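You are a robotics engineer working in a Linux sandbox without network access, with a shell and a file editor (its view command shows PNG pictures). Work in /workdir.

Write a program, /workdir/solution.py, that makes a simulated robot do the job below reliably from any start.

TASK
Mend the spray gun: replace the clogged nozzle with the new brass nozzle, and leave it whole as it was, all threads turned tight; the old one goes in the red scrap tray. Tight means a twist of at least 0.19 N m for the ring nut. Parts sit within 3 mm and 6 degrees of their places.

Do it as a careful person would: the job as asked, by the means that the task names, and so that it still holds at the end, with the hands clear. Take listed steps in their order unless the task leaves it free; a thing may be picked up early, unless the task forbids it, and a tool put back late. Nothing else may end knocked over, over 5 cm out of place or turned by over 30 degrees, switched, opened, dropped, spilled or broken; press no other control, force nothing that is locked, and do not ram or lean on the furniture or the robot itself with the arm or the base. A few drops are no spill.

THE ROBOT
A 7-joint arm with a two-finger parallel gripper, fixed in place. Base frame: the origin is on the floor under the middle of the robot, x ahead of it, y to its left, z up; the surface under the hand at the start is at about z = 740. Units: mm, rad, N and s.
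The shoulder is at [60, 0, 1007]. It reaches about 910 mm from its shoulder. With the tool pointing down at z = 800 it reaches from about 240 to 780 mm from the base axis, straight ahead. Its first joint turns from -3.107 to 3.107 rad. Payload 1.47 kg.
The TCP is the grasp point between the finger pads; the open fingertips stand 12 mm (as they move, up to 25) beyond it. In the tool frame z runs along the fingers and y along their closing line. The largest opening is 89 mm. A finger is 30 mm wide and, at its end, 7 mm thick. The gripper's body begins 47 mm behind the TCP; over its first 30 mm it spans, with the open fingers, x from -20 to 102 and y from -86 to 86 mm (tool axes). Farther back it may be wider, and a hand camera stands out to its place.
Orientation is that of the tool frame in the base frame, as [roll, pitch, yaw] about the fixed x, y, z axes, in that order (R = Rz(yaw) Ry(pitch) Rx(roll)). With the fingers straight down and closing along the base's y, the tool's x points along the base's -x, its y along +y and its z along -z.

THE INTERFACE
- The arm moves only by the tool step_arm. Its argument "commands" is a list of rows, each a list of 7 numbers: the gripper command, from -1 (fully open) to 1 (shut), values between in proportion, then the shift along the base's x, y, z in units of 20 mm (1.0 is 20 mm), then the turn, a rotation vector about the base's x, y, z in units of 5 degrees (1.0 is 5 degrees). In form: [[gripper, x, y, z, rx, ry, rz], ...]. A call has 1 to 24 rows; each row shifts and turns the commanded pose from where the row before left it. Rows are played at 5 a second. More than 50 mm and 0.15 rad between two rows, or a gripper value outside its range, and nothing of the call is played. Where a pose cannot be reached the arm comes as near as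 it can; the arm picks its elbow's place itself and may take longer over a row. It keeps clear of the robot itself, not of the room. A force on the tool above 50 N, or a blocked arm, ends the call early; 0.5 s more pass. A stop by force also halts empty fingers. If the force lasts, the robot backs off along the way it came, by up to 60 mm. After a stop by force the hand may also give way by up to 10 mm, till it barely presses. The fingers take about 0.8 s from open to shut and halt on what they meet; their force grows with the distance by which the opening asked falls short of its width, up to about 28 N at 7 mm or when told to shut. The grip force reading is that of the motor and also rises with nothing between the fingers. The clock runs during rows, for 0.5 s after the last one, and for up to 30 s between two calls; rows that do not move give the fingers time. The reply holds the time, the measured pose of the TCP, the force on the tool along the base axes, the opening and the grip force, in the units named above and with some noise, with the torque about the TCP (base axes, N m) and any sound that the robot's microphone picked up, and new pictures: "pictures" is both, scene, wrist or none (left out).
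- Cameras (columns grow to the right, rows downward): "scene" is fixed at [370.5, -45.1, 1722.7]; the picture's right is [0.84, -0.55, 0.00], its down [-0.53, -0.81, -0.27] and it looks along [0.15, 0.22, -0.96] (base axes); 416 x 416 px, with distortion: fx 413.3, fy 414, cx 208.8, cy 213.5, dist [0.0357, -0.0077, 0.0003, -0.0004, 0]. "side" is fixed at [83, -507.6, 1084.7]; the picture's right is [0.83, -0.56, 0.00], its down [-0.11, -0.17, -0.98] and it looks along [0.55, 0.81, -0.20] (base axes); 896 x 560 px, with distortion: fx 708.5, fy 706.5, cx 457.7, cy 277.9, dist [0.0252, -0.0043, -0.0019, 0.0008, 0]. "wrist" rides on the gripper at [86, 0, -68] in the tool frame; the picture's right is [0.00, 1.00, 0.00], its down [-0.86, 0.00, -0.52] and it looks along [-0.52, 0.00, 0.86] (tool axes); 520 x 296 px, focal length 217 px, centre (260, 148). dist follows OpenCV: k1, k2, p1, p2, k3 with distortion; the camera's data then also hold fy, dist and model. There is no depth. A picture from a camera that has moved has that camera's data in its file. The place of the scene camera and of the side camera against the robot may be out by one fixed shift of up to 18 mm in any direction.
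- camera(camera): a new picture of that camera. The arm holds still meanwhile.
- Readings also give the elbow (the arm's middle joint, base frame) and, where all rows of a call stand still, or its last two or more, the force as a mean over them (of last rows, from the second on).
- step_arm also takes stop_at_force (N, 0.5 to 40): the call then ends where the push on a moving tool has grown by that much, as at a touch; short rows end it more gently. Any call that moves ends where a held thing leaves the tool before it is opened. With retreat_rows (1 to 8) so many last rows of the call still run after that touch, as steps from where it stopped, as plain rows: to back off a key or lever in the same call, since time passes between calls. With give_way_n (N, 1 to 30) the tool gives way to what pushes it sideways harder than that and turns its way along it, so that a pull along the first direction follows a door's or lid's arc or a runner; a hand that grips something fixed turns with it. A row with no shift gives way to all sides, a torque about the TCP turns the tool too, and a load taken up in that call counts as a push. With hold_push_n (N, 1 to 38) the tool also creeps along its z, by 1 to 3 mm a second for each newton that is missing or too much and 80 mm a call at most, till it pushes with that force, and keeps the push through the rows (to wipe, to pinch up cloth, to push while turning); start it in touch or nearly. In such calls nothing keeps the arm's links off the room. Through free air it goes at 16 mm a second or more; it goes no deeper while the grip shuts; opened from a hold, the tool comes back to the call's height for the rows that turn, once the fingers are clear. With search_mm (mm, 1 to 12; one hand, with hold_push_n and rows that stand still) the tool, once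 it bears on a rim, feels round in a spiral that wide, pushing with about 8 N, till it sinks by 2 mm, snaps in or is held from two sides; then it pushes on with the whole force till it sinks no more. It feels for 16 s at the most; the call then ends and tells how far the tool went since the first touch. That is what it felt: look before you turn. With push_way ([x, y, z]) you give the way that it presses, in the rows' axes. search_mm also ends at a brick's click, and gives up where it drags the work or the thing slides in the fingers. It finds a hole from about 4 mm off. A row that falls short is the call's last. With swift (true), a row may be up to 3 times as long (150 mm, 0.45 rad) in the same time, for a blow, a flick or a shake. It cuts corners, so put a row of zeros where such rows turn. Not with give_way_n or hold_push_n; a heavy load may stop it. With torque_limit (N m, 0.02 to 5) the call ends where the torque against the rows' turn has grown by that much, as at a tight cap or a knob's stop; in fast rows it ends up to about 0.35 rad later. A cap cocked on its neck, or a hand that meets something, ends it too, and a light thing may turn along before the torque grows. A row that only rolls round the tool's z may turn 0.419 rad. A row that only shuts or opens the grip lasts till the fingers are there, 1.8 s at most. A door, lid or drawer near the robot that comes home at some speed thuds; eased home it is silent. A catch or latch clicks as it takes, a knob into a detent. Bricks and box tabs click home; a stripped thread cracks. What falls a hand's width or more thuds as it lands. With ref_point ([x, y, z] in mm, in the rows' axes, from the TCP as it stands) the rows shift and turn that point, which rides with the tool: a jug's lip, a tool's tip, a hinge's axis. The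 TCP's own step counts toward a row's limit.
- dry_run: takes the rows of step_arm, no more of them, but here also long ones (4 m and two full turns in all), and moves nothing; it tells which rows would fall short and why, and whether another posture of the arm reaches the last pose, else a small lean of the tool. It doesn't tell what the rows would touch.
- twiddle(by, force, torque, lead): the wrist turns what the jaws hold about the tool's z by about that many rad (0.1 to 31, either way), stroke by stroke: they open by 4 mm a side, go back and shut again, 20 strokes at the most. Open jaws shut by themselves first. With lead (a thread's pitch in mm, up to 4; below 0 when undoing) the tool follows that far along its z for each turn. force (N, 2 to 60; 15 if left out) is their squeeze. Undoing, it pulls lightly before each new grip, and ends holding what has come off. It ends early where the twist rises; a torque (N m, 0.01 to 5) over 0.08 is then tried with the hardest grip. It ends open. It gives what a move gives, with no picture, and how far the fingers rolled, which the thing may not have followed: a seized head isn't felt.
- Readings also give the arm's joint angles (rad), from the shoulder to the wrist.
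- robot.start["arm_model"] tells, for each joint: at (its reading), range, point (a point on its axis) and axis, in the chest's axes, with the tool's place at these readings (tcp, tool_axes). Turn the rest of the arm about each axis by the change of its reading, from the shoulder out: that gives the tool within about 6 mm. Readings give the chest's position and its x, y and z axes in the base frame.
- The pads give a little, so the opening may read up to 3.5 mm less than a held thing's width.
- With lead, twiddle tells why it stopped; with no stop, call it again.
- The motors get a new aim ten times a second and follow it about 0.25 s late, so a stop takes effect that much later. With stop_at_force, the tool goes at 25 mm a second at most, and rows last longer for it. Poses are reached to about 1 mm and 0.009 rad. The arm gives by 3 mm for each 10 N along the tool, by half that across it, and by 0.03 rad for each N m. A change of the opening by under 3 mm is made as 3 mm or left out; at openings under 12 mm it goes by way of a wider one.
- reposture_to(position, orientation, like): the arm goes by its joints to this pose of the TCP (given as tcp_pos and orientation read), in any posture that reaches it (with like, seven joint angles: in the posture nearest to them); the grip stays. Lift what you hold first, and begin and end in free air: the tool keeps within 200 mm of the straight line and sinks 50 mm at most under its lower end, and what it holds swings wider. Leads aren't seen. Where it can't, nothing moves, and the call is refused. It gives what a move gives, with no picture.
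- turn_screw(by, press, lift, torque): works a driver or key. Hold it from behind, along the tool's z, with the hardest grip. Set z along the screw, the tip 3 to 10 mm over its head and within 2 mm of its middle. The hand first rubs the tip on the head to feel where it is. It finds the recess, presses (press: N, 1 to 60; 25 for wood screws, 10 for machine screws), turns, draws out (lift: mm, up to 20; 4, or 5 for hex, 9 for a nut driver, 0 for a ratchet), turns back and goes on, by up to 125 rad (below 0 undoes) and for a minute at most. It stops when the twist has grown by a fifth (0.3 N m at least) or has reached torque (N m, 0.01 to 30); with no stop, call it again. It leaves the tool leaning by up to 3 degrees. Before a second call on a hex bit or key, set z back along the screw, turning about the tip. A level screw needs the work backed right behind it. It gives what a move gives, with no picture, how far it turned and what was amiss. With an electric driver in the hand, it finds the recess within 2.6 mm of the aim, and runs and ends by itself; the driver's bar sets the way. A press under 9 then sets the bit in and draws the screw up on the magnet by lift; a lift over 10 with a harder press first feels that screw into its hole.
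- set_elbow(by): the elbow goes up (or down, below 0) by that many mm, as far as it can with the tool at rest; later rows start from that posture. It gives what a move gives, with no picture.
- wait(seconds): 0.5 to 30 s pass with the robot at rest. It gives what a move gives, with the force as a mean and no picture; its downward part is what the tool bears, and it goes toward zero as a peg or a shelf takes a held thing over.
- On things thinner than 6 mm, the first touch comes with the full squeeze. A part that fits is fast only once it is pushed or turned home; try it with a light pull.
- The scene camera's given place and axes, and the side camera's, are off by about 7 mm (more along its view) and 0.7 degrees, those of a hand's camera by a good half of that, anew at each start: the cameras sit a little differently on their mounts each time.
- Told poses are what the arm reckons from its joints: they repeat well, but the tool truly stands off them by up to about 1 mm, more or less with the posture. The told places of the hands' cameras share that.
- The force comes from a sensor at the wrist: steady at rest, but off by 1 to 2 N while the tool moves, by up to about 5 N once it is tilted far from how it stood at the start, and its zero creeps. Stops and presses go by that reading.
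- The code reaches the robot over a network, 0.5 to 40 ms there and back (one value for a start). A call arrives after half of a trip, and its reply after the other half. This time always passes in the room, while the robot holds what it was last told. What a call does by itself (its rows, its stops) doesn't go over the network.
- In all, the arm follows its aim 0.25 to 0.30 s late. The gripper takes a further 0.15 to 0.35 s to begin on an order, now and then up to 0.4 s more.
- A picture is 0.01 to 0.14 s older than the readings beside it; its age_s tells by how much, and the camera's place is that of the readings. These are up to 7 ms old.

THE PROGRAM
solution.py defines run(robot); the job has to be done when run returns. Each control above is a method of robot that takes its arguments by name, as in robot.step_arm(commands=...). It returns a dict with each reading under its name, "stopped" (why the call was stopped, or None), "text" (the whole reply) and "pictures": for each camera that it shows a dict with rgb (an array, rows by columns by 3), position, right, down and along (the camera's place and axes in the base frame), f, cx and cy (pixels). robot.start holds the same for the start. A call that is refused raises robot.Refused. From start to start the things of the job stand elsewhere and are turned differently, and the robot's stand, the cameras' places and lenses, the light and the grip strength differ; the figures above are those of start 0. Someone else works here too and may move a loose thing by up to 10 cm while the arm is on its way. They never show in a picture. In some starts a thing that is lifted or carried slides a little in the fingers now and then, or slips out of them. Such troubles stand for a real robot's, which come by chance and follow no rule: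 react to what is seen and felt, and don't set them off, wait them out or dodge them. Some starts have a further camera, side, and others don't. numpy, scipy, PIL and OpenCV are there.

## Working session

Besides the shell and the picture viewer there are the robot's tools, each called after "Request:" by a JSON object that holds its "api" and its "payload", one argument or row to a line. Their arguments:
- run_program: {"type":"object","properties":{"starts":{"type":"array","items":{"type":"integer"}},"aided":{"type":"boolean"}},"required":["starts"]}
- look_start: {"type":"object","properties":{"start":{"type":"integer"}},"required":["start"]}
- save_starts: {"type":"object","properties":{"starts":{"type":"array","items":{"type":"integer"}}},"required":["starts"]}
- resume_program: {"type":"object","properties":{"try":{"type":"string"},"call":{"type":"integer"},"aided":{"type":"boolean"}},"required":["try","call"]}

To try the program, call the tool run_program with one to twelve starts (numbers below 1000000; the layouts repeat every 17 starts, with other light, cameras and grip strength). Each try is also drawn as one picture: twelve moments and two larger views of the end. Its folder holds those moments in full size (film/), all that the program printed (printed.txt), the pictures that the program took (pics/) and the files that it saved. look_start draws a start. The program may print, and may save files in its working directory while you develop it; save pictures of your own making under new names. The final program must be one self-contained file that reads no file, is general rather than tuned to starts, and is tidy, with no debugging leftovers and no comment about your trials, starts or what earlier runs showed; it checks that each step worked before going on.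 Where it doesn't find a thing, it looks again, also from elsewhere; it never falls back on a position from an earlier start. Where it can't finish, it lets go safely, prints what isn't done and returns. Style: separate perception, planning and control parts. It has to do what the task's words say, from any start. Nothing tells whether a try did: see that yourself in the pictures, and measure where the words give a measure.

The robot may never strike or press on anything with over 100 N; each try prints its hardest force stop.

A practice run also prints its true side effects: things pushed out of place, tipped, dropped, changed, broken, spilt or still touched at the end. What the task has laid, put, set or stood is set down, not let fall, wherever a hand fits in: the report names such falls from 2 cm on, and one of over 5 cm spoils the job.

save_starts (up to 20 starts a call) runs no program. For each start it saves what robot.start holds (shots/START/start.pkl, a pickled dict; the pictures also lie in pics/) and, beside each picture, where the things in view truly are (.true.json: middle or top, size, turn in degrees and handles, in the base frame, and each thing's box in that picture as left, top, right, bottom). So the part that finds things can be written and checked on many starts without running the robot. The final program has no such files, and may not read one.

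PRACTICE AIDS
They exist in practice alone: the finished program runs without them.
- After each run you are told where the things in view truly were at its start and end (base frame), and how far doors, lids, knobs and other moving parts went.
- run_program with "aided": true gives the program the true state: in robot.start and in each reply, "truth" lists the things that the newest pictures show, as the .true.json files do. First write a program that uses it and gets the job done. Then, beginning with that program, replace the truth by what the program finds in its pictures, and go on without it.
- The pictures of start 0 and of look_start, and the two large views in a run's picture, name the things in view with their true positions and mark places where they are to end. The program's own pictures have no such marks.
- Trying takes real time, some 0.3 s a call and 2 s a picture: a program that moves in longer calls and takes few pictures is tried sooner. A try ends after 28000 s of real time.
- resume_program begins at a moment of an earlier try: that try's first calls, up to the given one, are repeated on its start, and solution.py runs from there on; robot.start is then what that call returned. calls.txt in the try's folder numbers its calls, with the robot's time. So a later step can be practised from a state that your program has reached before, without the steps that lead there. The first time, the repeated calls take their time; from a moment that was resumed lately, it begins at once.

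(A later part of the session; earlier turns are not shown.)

```bash
cd /workdir && ls && ls src dev && wc -l src/*.py && cat dev/brief.sh && dev/brief.sh 021 | cut -c1-260 | head -150
```

```text
__pycache__
dev
pics
runs
shots
solution.py
src
start0
dev:
base.py
bench.pkl
bench.txt
brief.sh
build.sh
calib.pkl
calib5.pkl
cases_examine.pkl
cases_head.pkl
cases_pick.pkl
dims.json
dims2.json
dims4.json
e1.py
e2.py
e3.py
e4.py
e5.py
e6.py
harness.py
lib.py
mk_cases.py
mont.py
oldcases.pkl
pp.sh
quiet.py
sub.py
t_bare.py
t_bench.py
t_bench2.py
t_board.py
t_calib.py
t_dims.py
t_dims2.py
t_dims3.py
t_dims4.py
t_exam.py
t_find.py
t_fing.py
t_head.py
t_hist.py
t_hold.py
t_horn.py
t_lay.py
t_plan.py
t_rect.py
t_ring.py
t_room.py
t_slips.py
t_slips2.py
t_yaw.py
v1.py
v2.py
v3.py
v4.py
v5.py
v6.py
x1.py
x2.py
x3.py
x_drop.py
x_drop2.py
x_drop3.py

src:
00_head.py
10_models.py
11_things.py
20_view.py
21_calib.py
22_fit.py
23_find.py
30_plan.py
40_arm.py
50_job.py
  132 src/00_head.py
  146 src/10_models.py
  103 src/11_things.py
  117 src/20_view.py
  137 src/21_calib.py
  106 src/22_fit.py
  154 src/23_find.py
  333 src/30_plan.py
  124 src/40_arm.py
  564 src/50_job.py
 1916 total
#!/bin/sh
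for d in /workdir/runs/$1_*; do echo "== ${d##*/}"; grep -E "DROP|putting|located|stopping|not done|mended|again|SETTLE|Error|SOUND|looking" $d/log.txt | grep -v "^\[2[0-9] .*located" | sed 's/; putting that right//' | cut -c1-130; done
== 021_start40
[69 127s] DROP ring nut [655.8 252.7 965.3] -> ([652.0, 250.0, 913.0], 161.0, 60)
[70 129s] the ring nut has slipped out
[74 137s] located ring nut [652.6 248.7 913.9] 61.2 -123
[93 177s] DROP air cap [657.1 273.  971.7] -> ([508.0, 387.0, 757.0], 133.0, 100)
[94 178s] the air cap has slipped out
[106 207s] located air cap [508.1 385.8 758. ] 100.0 -138
[129 256s] DROP brass nozzle [585.7 402.1 971.8] -> ([763.0, 308.0, 751.0], -154.0, 90)
[130 257s] the brass nozzle has slipped out
[160 314s] located brass nozzle [763.3 307.6 749.4] 83.8 118
[160 314s] stopping: there is no room to take the brass nozzle
[162 320s] not done: the brass nozzle isn't on the gun; the air cap and the ring nut aren't both in place; the ring nut isn't tigh
== 021_start41
[66 122s] DROP ring nut [573.5 195.1 966.2] -> ([568.0, 194.0, 914.0], 143.0, 56)
[67 124s] the ring nut has slipped out
[69 128s] SETTLE [-0.8  0.3 -2. ] [-0.5  0.3  0.1]
[73 134s] located ring nut [567.4 193.4 912.4] 60.5 -152
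[81 154s] the ring nut has slipped out
[89 170s] located ring nut [456.2 212.5 760.6] 154.9 -61
[122 238s] the brass nozzle has slipped out
[126 245s] located brass nozzle [607.6 407.7 757.6] 1.2 -78
[138 272s] search [-1.6 -1.3 -1.5] [-0.2 -0.2  1.4] stopped in row 2: it sank and bears again, or is held from two sides; the comm
[170 342s] DROP ring nut [421.5 347.6 830.7] -> ([400.0, 337.0, 751.0], -80.0, 180)
[171 344s] the ring nut has slipped out
[175 350s] located ring nut [401.2 337.1 750.9] 178.0 81
[189 380s] located ring nut [369.7 250.1 767.7] 91.2 -87
[204 413s] located ring nut [366.3 249.  750.1] 0.8 -150
[271 532s] the spray gun is mended
== 021_start42
[82 155s] DROP air cap [ 611.6 -191.8  968. ] -> ([611.0, -192.0, 921.0], -74.0, 28)
[83 157s] the air cap has slipped out
[85 159s] SETTLE [-0.7  0.1 -2.2] [0.1 0.1 0.2]
[89 165s] located air cap [ 612.  -191.2  921. ] 26.0 -115
[108 208s] DROP clogged nozzle [ 619.9 -181.7  965.9] -> ([516.0, -315.0, 751.0], -37.0, 90)
[109 210s] the clogged nozzle has slipped out
[135 276s] located clogged nozzle [ 517.9 -314.9  750.8] 89.7 53
[142 301s] DROP clogged nozzle [ 517.8 -314.6  816.9] -> ([442.0, -338.0, 751.0], 149.0, 90)
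[143 302s] the clogged nozzle has slipped out
[164 359s] located clogged nozzle [ 443.3 -338.   750.5] 89.7 -121
[190 423s] search [-1.3  1.  -1.2] [0.4 0.4 1.5] stopped in row 2: it sank and bears again, or is held from two sides; the command
[205 451s] DROP air cap [ 515.7 -111.9  971.6] -> ([504.0, -101.0, 758.0], -87.0, 0)
[206 453s] the air cap has slipped out
[214 470s] located air cap [ 505.1 -100.7  757.3] 0.3 175
[288 619s] the spray gun is mended
== 021_start43
[93 179s] DROP clogged nozzle [625.8  -2.3 965.9] -> ([626.0, -2.0, 914.0], -74.0, 0)
[94 181s] the clogged nozzle has slipped out
[98 187s] located clogged nozzle [625.8  -2.8 914.4] 1.2 67
[126 243s] located brass nozzle [515.3 248.4 749.9] 89.6 22
[140 276s] located brass nozzle [490.7 222.6 758.4] 0.3 -4
[147 289s] the brass nozzle has slipped out
[151 296s] located brass nozzle [489.8 219.9 758.4] 0.3 9
[159 312s] DROP brass nozzle [553.9 123.7 971.1] -> ([461.0, 136.0, 758.0], -101.0, 0)
[160 314s] the brass nozzle has slipped out
[168 330s] located brass nozzle [460.9 135.7 758.4] 0.2 -38
[181 356s] search [-1.  -0.1 -0.7] [ 0.4 -0.8  1.1] stopped in row 2: it sank and bears again, or is held from two sides; the comm
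[196 386s] DROP air cap [ 515.7 -125.8  881.7] -> ([555.0, -155.0, 758.0], -110.0, 0)
[197 387s] the air cap has slipped out
[205 406s] located air cap [ 554.6 -155.6  757.6] 0.3 -45
[213 426s] DROP air cap [ 582.4 -102.7  972.4] -> ([584.0, -109.0, 758.0], -89.0, 0)
[214 427s] the air cap has slipped out
[222 449s] located air cap [ 583.5 -108.9  757.6] 0.2 -105
[236 481s] located air cap [ 490.4 -125.3  757.5] 0.4 -34
[314 635s] the spray gun is mended
== 021_start44
[66 125s] DROP ring nut [479.2 186.8 966.6] -> ([482.0, 176.0, 913.0], -149.0, 60)
[67 127s] the ring nut has slipped out
[71 134s] located ring nut [482.2 177.9 913. ] 64.5 -73
[120 238s] search [-1.4 -0.7 -1. ] [ 0.4 -0.1  0.7] stopped in row 2: it sank and bears again, or is held from two sides; the comm
[135 267s] DROP air cap [588.5 219.4 972.5] -> ([675.0, -112.0, 757.0], -153.0, 100)
[136 269s] the air cap has slipped out
[160 322s] located air cap [ 632.  -117.9  757.3] 99.7 88
[175 364s] located air cap [665.8   0.3 757.7] 0.5 70
[183 383s] DROP air cap [666.    0.1 851.5] -> ([662.0, 17.0, 758.0], -168.0, 0)
[184 384s] the air cap has slipped out
[188 390s] located air cap [662.4  17.  757.8] 0.8 146
[207 437s] the ring nut isn't where it was
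[211 444s] located ring nut [401.9 336.3 750.6] 1.9 -162
[266 560s] the spray gun is mended
== 021_start45
[70 135s] DROP ring nut [719.4 170.9 965.8] -> ([721.0, 174.0, 919.0], -149.0, 21)
[71 137s] the ring nut has slipped out
[75 144s] located ring nut [719.9 174.4 918.4] 21.7 -92
[96 190s] DROP air cap [722.9 166.5 968.9] -> ([723.0, 165.0, 921.0], -90.0, 30)
[97 191s] the air cap has slipped out
[101 198s] located air cap [724.5 165.5 920.5] 28.9 -75
[103 205s] the hand didn't get to its place
[106 213s] the hand didn't get to its place
[108 216s] the hand didn't get to its place
[110 219s] the hand didn't get to its place
[112 222s] the hand didn't get to its place
[114 225s] the hand didn't get to its place
[116 228s] the hand didn't get to its place
[118 231s] the hand didn't get to its place
[120 234s] the hand didn't get to its place
[120 234s] stopping: one step went wrong too often
[122 236s] not done: the clogged nozzle isn't in the tray; the brass nozzle isn't on the gun; the air cap and the ring nut aren't 
== 021_start46
[83 160s] DROP air cap [553.7 186.6 966.5] -> ([558.0, 187.0, 914.0], -66.0, 0)
[84 161s] the air cap has slipped out
[88 168s] located air cap [557.7 185.6 914.2] 0.7 132
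[107 211s] DROP clogged nozzle [560.7 178.2 968. ] -> ([561.0, 177.0, 914.0], -70.0, 0)
[108 212s] the clogged nozzle has slipped out
[112 219s] located clogged nozzle [560.9 175.4 914.8] 1.7 85
[134 261s] DROP brass nozzle [611.5 431.9 864.4] -> ([612.0, 433.0, 767.0], 89.0, 0)
[135 262s] the brass nozzle has slipped out
[139 269s] located brass nozzle [612.2 431.7 766.6] 0.6 -48
[234 461s] the spray gun is mended
== 021_start47
[66 125s] DROP ring nut [546.2 224.  973.4] -> ([553.0, 231.0, 923.0], -127.0, 45)
[67 127s] the ring nut has slipped out
[70 135s] SETTLE [ 0.5  2.5 -5.7] [-0.2  0.3 -0.2]
[74 140s] located ring nut [544.4 223.9 921.4] 27.5 35
[93 184s] DROP air cap [540.  220.9 967. ] -> ([543.0, 222.0, 914.0], -42.0, 0)
[94 185s] the air cap has slipped out
[98 191s] located air cap [542.9 223.  914.4] 0.5 152
[117 235s] DROP clogged nozzle [532.3 222.6 969.3] -> ([533.0, 223.0, 914.0], -53.0, 0)
[118 237s] the clogged nozzle has slipped out
[122 243s] located clogged nozzle [532.8 223.3 915.4] 1.6 -2
[150 296s] located brass nozzle [441.3 500.4 752.1] 95.3 -96
[164 329s] located brass nozzle [440.8 423.9 758.7] 0.6 -96
[172 344s] DROP brass nozzle [441.3 424.2 944.4] -> ([492.0, 576.0, 751.0], 162.0, 90)
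[173 346s] the brass nozzle has slipped out
[181 363s] located brass nozzle [492.  577.7 751.8] 89.1 72
[196 392s] located brass nozzle [440.1 450.4 750.8] 87.9 101
[211 430s] located brass nozzle [465.2 -22.9 757.9] 1.5 -71
[219 446s] the spray gun isn't where it was; looking for it
[225 457s] search [-1.2 -0.4 -1.7] [0.  0.  0.9] stopped in row 2: it sank and bears again, or is held from two sides; the command
[258 530s] DROP ring nut [491.1 197.2 997.7] -> ([501.0, 196.0, 761.0], -65.0, 154)
[259 532s] the ring nut has slipped out
[267 550s] located ring nut [501.5 197.8 758.7] 172.3 52
[282 586s] located ring nut [409.6 150.  751.5] 177.2 84
[296 618s] located ring nut [417.2 200.2 767.7] 90.1 89
[311 652s] located ring nut [415.  200.7 750.9] 1.7 -108
[320 672s] the hand didn't get to its place
[322 674s] the hand didn't get to its place
[324 677s] the hand didn't get to its place
[326 680s] the hand didn't get to its place
[328 683s] the hand didn't get to its place
[330 686s] the hand didn't get to its place
[332 688s] the hand didn't get to its place
[334 691s] the hand didn't get to its place
[336 694s] the hand didn't get to its place
[336 694s] stopping: one step went wrong too often
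[338 699s] the hand didn't get to its place
[340 702s] the hand didn't get to its place
[342 705s] the hand didn't get to its place
[344 708s] the hand didn't get to its place
[346 711s] the hand didn't get to its place
[348 714s] the hand didn't get to its place
```

```bash
cd /workdir && cat src/50_job.py
```

```text
# ============================================================================
# The job
# ============================================================================

TRIES = 10
STROKE = 4.0          # the turn of one stroke on the ring nut
SNUG = 0.12           # the twist that tells that the ring nut has met its seat
TIGHT = 0.30          # the twist that it is given
TIGHT_ENOUGH = 0.22   # the least that counts, with a margin for the sensor


class Mishap(Exception):
    """A step went wrong in a way that can be put right."""


def persevere(step, *arguments):
    """Does a step, and again after each mishap."""
    for _ in range(TRIES):
        try:
            return step(*arguments)
        except Mishap as mishap:
            print(f"{mishap}; putting that right")
    raise Trouble("one step went wrong too often")


class Job:
    def __init__(self, robot):
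        self.arm = Arm(robot)
        self.site = Site()
        self.load = None
        self.hints = {}          # for parts whose place isn't known: spots to look at first
        self.last_seen = {}
        self.first_views = []    # the bench as it was at the start
        self.scrapped = False
        self.whole = self.tight = True

    # -- getting about ---------------------------------------------------------

    def travel(self, goal):
        arm = self.arm
        arrived = arm.move(*self.site.route(arm.aim, arm.roll, goal, arm.width, self.load))
        self.check_hold()
        if not arrived or np.linalg.norm(arm.tool.p - goal.p) > 12:
            self.rise()
            raise Mishap("the hand didn't get to its place")
        arm.settle()

    def rise(self, by=HOVER):
        self.arm.move(within_reach(backed_off(self.arm.aim, by)), step=15)
        self.check_hold()

    def check_hold(self):
        if self.load and not self.arm.holds(self.load.grasp.width):
            self.let_go("has slipped out")

    def let_go(self, why):
        """Opens the jaws and gives up the load, which then has to be looked for."""
        lost, self.load = self.load, None
        self.hints[lost.part] = [at_height(self.arm.tool.p, self.site.level)]
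        self.arm.open(lost.grasp.opening)
        raise Mishap(f"the {lost.part.name} {why}")

    # -- finding things --------------------------------------------------------

    def views_from(self, poses):
        """Pictures from poses high above everything on the bench."""
        arm, views = self.arm, []
        arm.move(within_reach(Pose(at_height(arm.aim.p, max(arm.aim.p[2], self.site.level + 290)), arm.aim.R)))
        for pose in poses:
            arm.move(pose)
            views.append(arm.look())
        return views

    def survey(self, centre):
        return self.views_from(survey_poses(centre, self.site.level, math.copysign(1, self.arm.roll)))

    def survey_centres(self, first):
        """Where to survey: around `first`, then to its left and right, and further round."""
        return [SHOULDER + radius_of(first) * heading(np.clip(azimuth(first) + aside, -1.4, 1.4))
                for aside in (0, 0.45, -0.45, 0.9, -0.9)]

    def get_bearings(self):
        """Calibrates the hand camera, maps the bench, and finds the gun and the tray."""
        arm, site = self.arm, self.site
        arm.raise_elbow()
        sightings = [find_gun([view], site.level) for view in (arm.look(), arm.overview())]
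        sighting = max(filter(None, sightings), key=lambda fit: fit.support, default=None)
        for centre in self.survey_centres(sighting.pose.p if sighting else arm.tool.p):
            views = self.survey(centre)
            try:
                arm.mount, site.bench.level, points = calibrate(views, centre, site.level)
            except Trouble as trouble:
                print(f"{trouble}; looking from elsewhere")
                continue
            site.bench.extend(views, points)
            self.first_views += views
            fits = find_gun(views, site.level), find_tray(views, site.bench), find_board(views, site.bench)
            site.gun, site.tray, site.board = (fit.pose if fit else old for fit, old
                                               in zip(fits, (site.gun, site.tray, site.board)))
            if site.gun and site.tray:
                break
        else:
            raise Trouble("the spray gun and the scrap tray weren't both found")
        site.map_open_bench()
        self.hints[NEW_NOZZLE] = site.unexplained(part_spots(NEW_NOZZLE, views, site.bench), NEW_NOZZLE)[:3]
        side = math.copysign(1, arm.roll)
        close = [self.look_at_gun(side * roll) for roll in (2.0, 0.4, -1.2)]
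        arm.mount, site.bench.level, _ = calibrate(views + close, centre, site.level)
        site.gun = Pose(at_height(site.gun.p, site.level), site.gun.R)
        site.gun = fit_model(gun_with(site.mounted), site.gun, close, freedom((4, 4, 1), (0, 0, 0.05)), reach=5).pose
        dbg("calib", arm.mount.p, site.level, site.gun.p)

    def look_at_gun(self, roll):
        """Brings the hand over the gun's head and measures where the gun stands.  Returns the picture."""
        arm, site = self.arm, self.site
        for _ in range(TRIES):
            self.travel(within_reach(hand_at(site.gun.p + HEAD_HOVER * UP, roll)))
            view = arm.look()
            arm.zero_force()
            self.check_hold()
            screens = [(self.load.part.model, arm.tool * self.load.pose)] if self.load else []
            fit = fit_model(gun_with(site.mounted), site.gun, [view], SLIDING, reach=6, screens=screens)
            dbg("gun", fit.pose.p, fit.pose.p - site.gun.p, round(math.degrees(fit.pose.yaw), 1), round(fit.support, 2))
            if fit.support < 0.33:
                self.search_gun(view)
            else:
                moved, site.gun = flat_distance(fit.pose.p, site.gun.p), fit.pose
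                if moved < 4:
                    return view
        raise Trouble("the spray gun doesn't stay where it is seen")

    def search_gun(self, view):
        print("the spray gun isn't where it was; looking for it")
        site = self.site
        views = itertools.chain([[view]], map(self.survey, self.survey_centres(site.gun.p)))
        fit = next(filter(None, (find_gun(some, site.gun.p[2]) for some in views)), None)
        if fit is None:
            raise Trouble("the spray gun can't be found")
        site.gun = fit.pose

    def look_at_tray(self):
        """Brings the hand over the tray and measures where it stands.  Returns the picture."""
        arm, site = self.arm, self.site
        for _ in range(TRIES):
            self.travel(within_reach(hand_at(site.tray.p + 120 * UP, np.clip(arm.roll, -1.5, 1.5))))
            view = arm.look()
            self.check_hold()
            surveys = map(self.survey, self.survey_centres(site.tray.p))
            fits = (find_tray(views, site.bench) for views in itertools.chain([[view]], surveys))
            fit = next(filter(None, fits), None)
            dbg("tray", fit and (fit.pose.p - site.tray.p, round(fit.support, 2)))
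            if fit is None:
                break
            moved, site.tray = flat_distance(fit.pose.p, site.tray.p), fit.pose
            if moved < 10:
                return view
        raise Trouble("the scrap tray can't be found")

    def two_views(self, spot, first):
        """Pictures of a spot from two sides, the `first` roll and another, from as near as there is room."""
        arm, site = self.arm, self.site
        for height in (105, 150, 230, 290):
            tools = [within_reach(hand_at(spot + height * UP, roll))
                     for roll in (first, first - math.copysign(1.7, first))]
            rooms = np.array([site.room(tool, arm.width) for tool in line_of_poses(tools[0], first, tools[1], 30, 0.2)])
            if rooms[:, 0].min() > 12 and rooms[:, 1].max() < 40:
                break
        views = []
        for tool in tools:
            self.travel(tool)
            views.append(arm.look())
        return views

    def examine(self, part, spot):
        """Looks closely at a spot.  Returns the part's pose if it lies there or near by."""
        site = self.site
        for _ in range(3):
            views = self.two_views(spot, np.clip(self.arm.roll, -1.9, 1.9))
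            board = find_board(views, site.bench)
            site.board = board.pose if board else site.board
            fits = (find_part(part, spots, views, site.things(part)) for spots in site.places_near(spot, part, views))
            fit = next(filter(None, fits), None)
            dbg("examine", part.name, spot, fit and round(fit.support, 2))
            if fit is None or flat_distance(part.middle(fit.pose), spot) < 35:
                break
            spot = at_height(part.middle(fit.pose), site.level)
        return fit and fit.pose

    def examine_head(self, *parts):
        """The poses of these parts on the gun's head; None for one that isn't there."""
        site = self.site
        views = self.two_views(at_height(site.gun.p, site.gun.p[2] + HEAD_HOVER - 105), site.handle_roll())
        screens = [(part.model, part.on_gun(site.gun)) for part in parts]
        site.gun = fit_model(GUN, site.gun, views, SLIDING, reach=6, screens=screens).pose
        fits = [find_on_head(part, site.gun, views, site.things(part)) for part in parts]
        for part, fit in zip(parts, fits): dbg("head", part.name, site.gun.p, fit and (fit.pose.p - part.on_gun(site.gun).p, round(math.degrees(fit.pose.lean), 1), round(math.degrees(wrap(fit.pose.yaw - site.gun.yaw)), 1), round(fit.support, 2)))
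        return [fit and fit.pose for fit in fits]

    def likely_spots(self, part, hints):
        """Spots to look at for a part, as they come up.  The old nozzle shows only as a change on the bench."""
        site = self.site
        yield from hints
        if part is OLD_NOZZLE:
            for _ in range(2):
                in_tray = find_scrap(self.look_at_tray(), site.tray)
                yield from [] if in_tray is None else [in_tray]
                views = self.views_from([view.tool for view in self.first_views])
                views = [mark_changes(view, first, site.level) for view, first in zip(views, self.first_views)]
                yield from site.unexplained(part_spots(part, views, site.bench), part)[:6]
        else:
            for centre in self.survey_centres(hints[0] if hints else site.gun.p):
                yield from site.unexplained(part_spots(part, self.survey(centre), site.bench), part)[:4]

    def locate(self, part):
        """Finds a loose part, wherever it has got to."""
        site, hints = self.site, self.hints.get(part, [])
        near_head = site.has_place_for(part) and any(flat_distance(spot, site.gun.p) < 130 for spot in hints)
        pose = self.examine_head(part)[0] if near_head else None
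        pose = pose or next(filter(None, (self.examine(part, spot) for spot in self.likely_spots(part, hints))), None)
        if pose is None:
            raise Trouble(f"the {part.name} can't be found")
        if part.keyed and part in self.last_seen and pose.R[:, 0] @ self.last_seen[part].R[:, 0] < 0:
            pose = pose * Pose.upright((0, 0, 0), math.pi)
        site.loose[part] = pose
        dbg("located", part.name, part.middle(pose), round(math.degrees(pose.lean), 1), round(math.degrees(bearing(pose.axis))))

    def forget(self, part):
        """Keeps a part's place as no more than a hint."""
        self.last_seen[part] = self.site.loose.pop(part)
        self.hints[part] = [at_height(part.middle(self.last_seen[part]), self.site.level)]

    # -- taking and setting down -----------------------------------------------

    def grip(self, part, pose, grasp):
        """Goes in to a grasp, shuts the jaws and checks that the part is between them."""
        arm, tool = self.arm, grasp.tool
        start = arm.aim
        arm.move(backed_off(tool, min(36.0, (tool.p - start.p) @ tool.axis)), step=15)
        if arm.feel(tool, force=4.0):
            if (tool.p - arm.tool.p) @ tool.axis > 3:
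                arm.move(start, step=10)
                raise Mishap(f"the fingers met something on the way to the {part.name}")
            arm.move(backed_off(arm.aim, 1.5))
        in_hand = arm.tool.inverse() * pose
        arm.shut()
        if not arm.holds(grasp.width):
            arm.open(grasp.opening)
            arm.move(start, step=10)
            raise Mishap(f"the jaws didn't shut on the {part.name}")
        self.load = Load(part, in_hand.shifted([0, -part.middle(in_hand)[1], 0]), grasp)

    def draw_off(self, part):
        """Lifts a held part straight off the gun's head, giving way where it binds."""
        arm, start, top = self.arm, self.arm.tool.p[2], self.site.gun.p[2] + HEAD_HOVER
        for _ in range(4):
            arm.comply()
            bound = arm.feel(Pose(at_height(arm.aim.p, top), arm.aim.R), force=5.0)
            self.check_hold()
            if not bound or arm.tool.p[2] > top - 8:
                return
            if part is RING and arm.tool.p[2] < start + 1.0:
                self.unscrew()
        arm.comply()
        self.let_go("is stuck on the gun")

    def pick_loose(self, part, grasp):
        """Takes a loose part, after a last look from just behind the grasp."""
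        arm, site = self.arm, self.site
        pose = site.loose[part]
        arm.open(grasp.opening)
        site.failed.append(grasp.tool)
        self.travel(within_reach(backed_off(grasp.tool, HOVER)))
        fit = find_again(part, pose, arm.look(), site.things(part))
        self.forget(part)
        shift = fit and part.middle(fit.pose) - part.middle(pose)
        dbg("pick", grasp.kind, part.name, shift if fit else np.zeros(3), fit and round(fit.support, 2), round(roll_of(grasp.tool), 2), round(math.degrees(yaw_and_tilt(grasp.tool.R)[1])), grasp.opening, np.array(site.room(grasp.tool, grasp.opening, part)))
        if fit is None or np.linalg.norm(shift) > 5:
            raise Mishap(f"the {part.name} isn't where it was")
        arm.zero_force()
        self.grip(part, fit.pose, dataclasses.replace(grasp, tool=grasp.tool.shifted(shift)))
        site.failed.pop()
        if site.is_on_head(pose):
            self.draw_off(part)
        else:
            self.rise()

    def pick_from_gun(self, part):
        arm, site = self.arm, self.site
        roll = -STROKE / 2 if part is RING else site.handle_roll()
        arm.open(part.width + OPENING)
        self.look_at_gun(roll)
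        pose = part.on_gun(site.gun)
        if part is not RING:
            site.mounted.remove(part)
            site.loose[part] = pose
            self.forget(part)
        self.grip(part, pose, Grasp(hand_at(pose.p + part.hold * UP, roll), part.width))
        if part is RING:
            self.unscrew()
            site.mounted.remove(part)
        self.draw_off(part)

    def pick(self, part, to_fit=False):
        """Takes a part from wherever it is.  One that is `to_fit` is first moved and stood up as need be."""
        arm, site = self.arm, self.site
        if self.load and to_fit and self.load.grasp.kind != "axial":
            self.park()
        if self.load:
            return
        if part in site.mounted:
            return self.pick_from_gun(part)
        for _ in range(TRIES):
            if part not in site.loose:
                self.locate(part)
            pose = site.loose[part]
            grasp = site.grasp(part, pose, arm.roll, to_fit)
            if grasp is None:
                raise Trouble(f"there is no room to take the {part.name}")
            self.pick_loose(part, grasp)
            if grasp.kind == "axial" or not to_fit:
                return
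            self.park(quarter_turned(pose.R, grasp.tool) if grasp.kind == "turning" else None)
            self.forget(part)
        raise Trouble(f"the {part.name} can't be stood up")

    def set_down(self, way, level):
        """Lowers the held part till it stands on the level, lets go of it and backs off."""
        arm, site, tool, part = self.arm, self.site, way.tool, self.load.part
        site.failed.append(tool)
        self.travel(tool.shifted(30 * UP))
        touched = arm.feel(tool.shifted(-8 * UP))
        self.check_hold()
        dbg("set down", part.name, touched, arm.tool.p - tool.p, round(roll_of(tool), 2), round(math.degrees(yaw_and_tilt(tool.R)[1])))
        if not touched or arm.tool.p[2] > tool.p[2] + 20:
            arm.move(tool.shifted(HOVER * UP), step=15)
            raise Mishap(f"the {part.name} didn't come to stand where it should")
        site.failed.pop()
        pose = arm.tool * self.load.pose
        site.loose[part] = part.resting(righted(pose.R) if is_upright(pose) else pose.R,
                                        at_height(part.middle(pose), level))
        self.load = None
        arm.open(way.opening)
        self.rise()

    def park(self, axes=None):
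        """Sets the held part down on a free spot on the robot's side, as it is held or with the given axes."""
        arm, site = self.arm, self.site
        if axes is None:
            held = arm.tool * self.load.pose
            axes = righted(held.R) if is_upright(held) else held.R
        near = arm.tool.p - 80 * heading(azimuth(arm.tool.p))
        self.set_down(site.parking(self.load, axes, near, arm.roll), site.level)

    # -- the ring nut ----------------------------------------------------------

    def regrip(self, back):
        self.arm.open(RING.width + 10)
        self.arm.spin(back)
        self.arm.shut()

    def unscrew(self):
        """Undoes the ring nut stroke by stroke, till a light pull lifts it."""
        arm = self.arm
        for _ in range(14):
            arm.comply()
            arm.spin(STROKE / 2 - arm.roll, lead=PITCH)
            arm.comply()
            top, height = arm.aim, arm.tool.p[2]
            dbg("unscrew", arm.tool.p, arm.force)
            arm.feel(top.shifted(7 * UP), force=4.0)
            if arm.tool.p[2] > height + 1.5:
                return
            self.check_hold()
            arm.move(top)
            self.regrip(-STROKE)
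        raise Trouble("the ring nut doesn't come off")

    def screw_on(self):
        """Runs the ring nut down its thread.  Returns whether it turned far enough before it got snug."""
        arm, turned = self.arm, 0.0
        for _ in range(12):
            arm.comply(push=2.0)
            before = arm.roll
            free = arm.spin(-STROKE / 2 - before, rate=0.3 if turned < 14 else 0.14, lead=PITCH, torque_limit=SNUG)
            turned += before - arm.roll
            dbg("screw", arm.tool.p, arm.force, round(arm.twist, 2), round(turned, 2), arm.reply["stopped"])
            if not free:
                return turned > 0.7 * math.tau * RING.entry / PITCH
            arm.comply()
            self.regrip(STROKE)
        return False

    def tighten(self):
        """Turns the snug ring nut on in small steps, pressing the gun on the bench.  Returns the twist reached."""
        arm, most = self.arm, 0.0
        if arm.roll < 0.6 - STROKE / 2:
            self.regrip(1.0)
        arm.comply(push=5.0)
        for _ in range(20):
            arm.spin(-0.04)
            arm.rest()
            most = max(most, arm.twist)
            dbg("tight", round(arm.twist, 2), round(roll_of(arm.tool), 3), arm.force, arm.width)
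            if most > TIGHT - 0.015:
                break
        return most

    # -- the steps of the job --------------------------------------------------

    def take_off(self, part):
        """Takes a part off the gun and puts it on the bench."""
        site = self.site
        if not (self.load or part in site.mounted):
            self.locate(part)
            if not site.is_on_head(site.loose[part]):
                return
        self.pick(part)
        self.park()

    def scrap(self):
        """Sets the old nozzle down in the middle of the tray."""
        arm, site = self.arm, self.site
        self.pick(OLD_NOZZLE)
        held = arm.tool * self.load.pose
        self.look_at_tray()
        way = next(site.set_downs(self.load, held.R, site.tray.p + TRAY_FLOOR * UP, arm.roll), None)
        if way is None:
            self.park()
            raise Mishap("the old nozzle doesn't go into the tray as it is held")
        self.set_down(way, site.level + TRAY_FLOOR)
        self.scrapped = True

    def check_scrap(self):
        """Sees that the old nozzle is in the tray, and puts it there if it isn't."""
        if not self.scrapped:
            self.scrap()
        if find_scrap(self.look_at_tray(), self.site.tray) is None:
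            self.scrapped = False
            self.site.loose.pop(OLD_NOZZLE, None)
            raise Mishap("the old nozzle isn't in the tray")

    def dispose(self):
        """Gets rid of the old nozzle.  Once it is off the gun, the mending goes on even if it can't be taken up."""
        site = self.site
        try:
            persevere(self.check_scrap)
        except Trouble as trouble:
            if self.load or site.has_place_for(OLD_NOZZLE) and self.examine_head(OLD_NOZZLE)[0]:
                raise
            print(trouble)
            self.scrapped = find_scrap(self.look_at_tray(), site.tray) is not None

    def measure_hold(self, view):
        """Measures how the held part sits in the jaws.  Returns whether it could."""
        fit = find_in_jaws(self.load.part, self.load.pose, view)
        dbg("hold", self.load.part.name, self.load.pose.p, fit and ((view.tool.inverse() * fit.pose).p, round(math.degrees(wrap(fit.pose.yaw - (view.tool * self.load.pose).yaw)), 1), round(fit.support, 2)))
        if fit:
            self.load.pose = view.tool.inverse() * fit.pose
        return fit is not None

    def set_on(self, roll):
        """Lowers the held part onto the gun's head, feeling for its place.  Returns whether it got there."""
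        arm, site, part = self.arm, self.site, self.load.part
        top = arm.aim.p[2]
        tool = site.seating(self.load, roll).shifted(part.entry * UP)
        arm.move(Pose(at_height(tool.p, top), tool.R))
        for _ in range(4):
            for _ in range(2):
                touched = arm.feel(Pose(at_height(arm.aim.p, tool.p[2] - 5), arm.aim.R))
                self.check_hold()
                if arm.tool.p[2] < tool.p[2] + 2.5:
                    break
            dbg("set on", part.name, touched, arm.tool.p - tool.p, arm.force)
            if arm.tool.p[2] > tool.p[2] + 2.5:
                arm.search()
                self.check_hold()
                dbg("search", arm.tool.p - tool.p, arm.force, arm.reply["stopped"])
            self.measure_hold(arm.look())
            tool = site.seating(self.load, roll).shifted(part.entry * UP)
            if touched and arm.tool.p[2] < tool.p[2] + 2.5:
                return True
        return False

    def install(self, part):
        """Puts a part on the gun's head and sees that it sits right."""
        arm, site = self.arm, self.site
        self.pick(part, to_fit=True)
        roll = roll_of(site.seating(self.load, STROKE / 2 if part is RING else np.clip(arm.roll, -0.6, 0.6)))
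        if not (self.measure_hold(self.look_at_gun(roll)) and self.set_on(roll)):
            self.draw_off(part)
            self.park()
            self.forget(part)
            raise Mishap(f"the {part.name} didn't go on")
        if part is RING:
            self.tight = self.screw_on() and self.tighten() >= TIGHT_ENOUGH
        arm.comply()
        self.load = None
        arm.open(part.width + OPENING)
        site.mounted.append(part)
        if part is RING:
            return
        pose, = self.examine_head(part)
        if not (pose and site.is_seated(part, pose, 2.5)):
            site.mounted.remove(part)
            site.loose[part] = pose or part.on_gun(site.gun)
            if pose is None:
                self.forget(part)
            raise Mishap(f"the {part.name} doesn't sit right")

    def check_head(self):
        """Sees whether the cap and the ring nut sit right."""
        poses = self.examine_head(CAP, RING)
        self.whole = all(pose and self.site.is_seated(part, pose, 4.5) for part, pose in zip((CAP, RING), poses))

    def open_head(self):
        self.tight = self.whole = False
        persevere(self.take_off, RING)
        persevere(self.take_off, CAP)

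    def close_head(self):
        persevere(self.install, CAP)
        persevere(self.install, RING)
        persevere(self.check_head)

    def mend(self):
        persevere(self.get_bearings)
        persevere(self.locate, NEW_NOZZLE)
        self.open_head()
        self.dispose()
        persevere(self.install, NEW_NOZZLE)
        self.close_head()
        for _ in range(2):
            if not (self.whole and self.tight):
                print("the head isn't whole and tight; opening it again")
                self.open_head()
                self.close_head()
        self.dispose()

    def leave(self):
        """Sets down whatever is still held, and takes the hand clear."""
        arm = self.arm
        with contextlib.suppress(Trouble):
            if self.load and self.load.part not in self.site.mounted:
                persevere(lambda: self.load and self.park())
        arm.open(max(arm.width + OPENING, 50))
        arm.move(within_reach(Pose(at_height(arm.aim.p, max(arm.aim.p[2], self.site.level + 290)), arm.aim.R)))

    def undone(self):
        checks = {"the clogged nozzle isn't in the tray": self.scrapped,
                  "the brass nozzle isn't on the gun": NEW_NOZZLE in self.site.mounted,
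                  "the air cap and the ring nut aren't both in place": self.whole,
                  "the ring nut isn't tight": self.tight}
        return [words for words, done in checks.items() if not done]


def run(robot):
    job = Job(robot)
    try:
        job.mend()
    except (Trouble, robot.Refused) as trouble:
        print(f"stopping: {trouble}")
    with contextlib.suppress(robot.Refused):
        job.leave()
    print("not done: " + "; ".join(job.undone()) if job.undone() else "the spray gun is mended")
```

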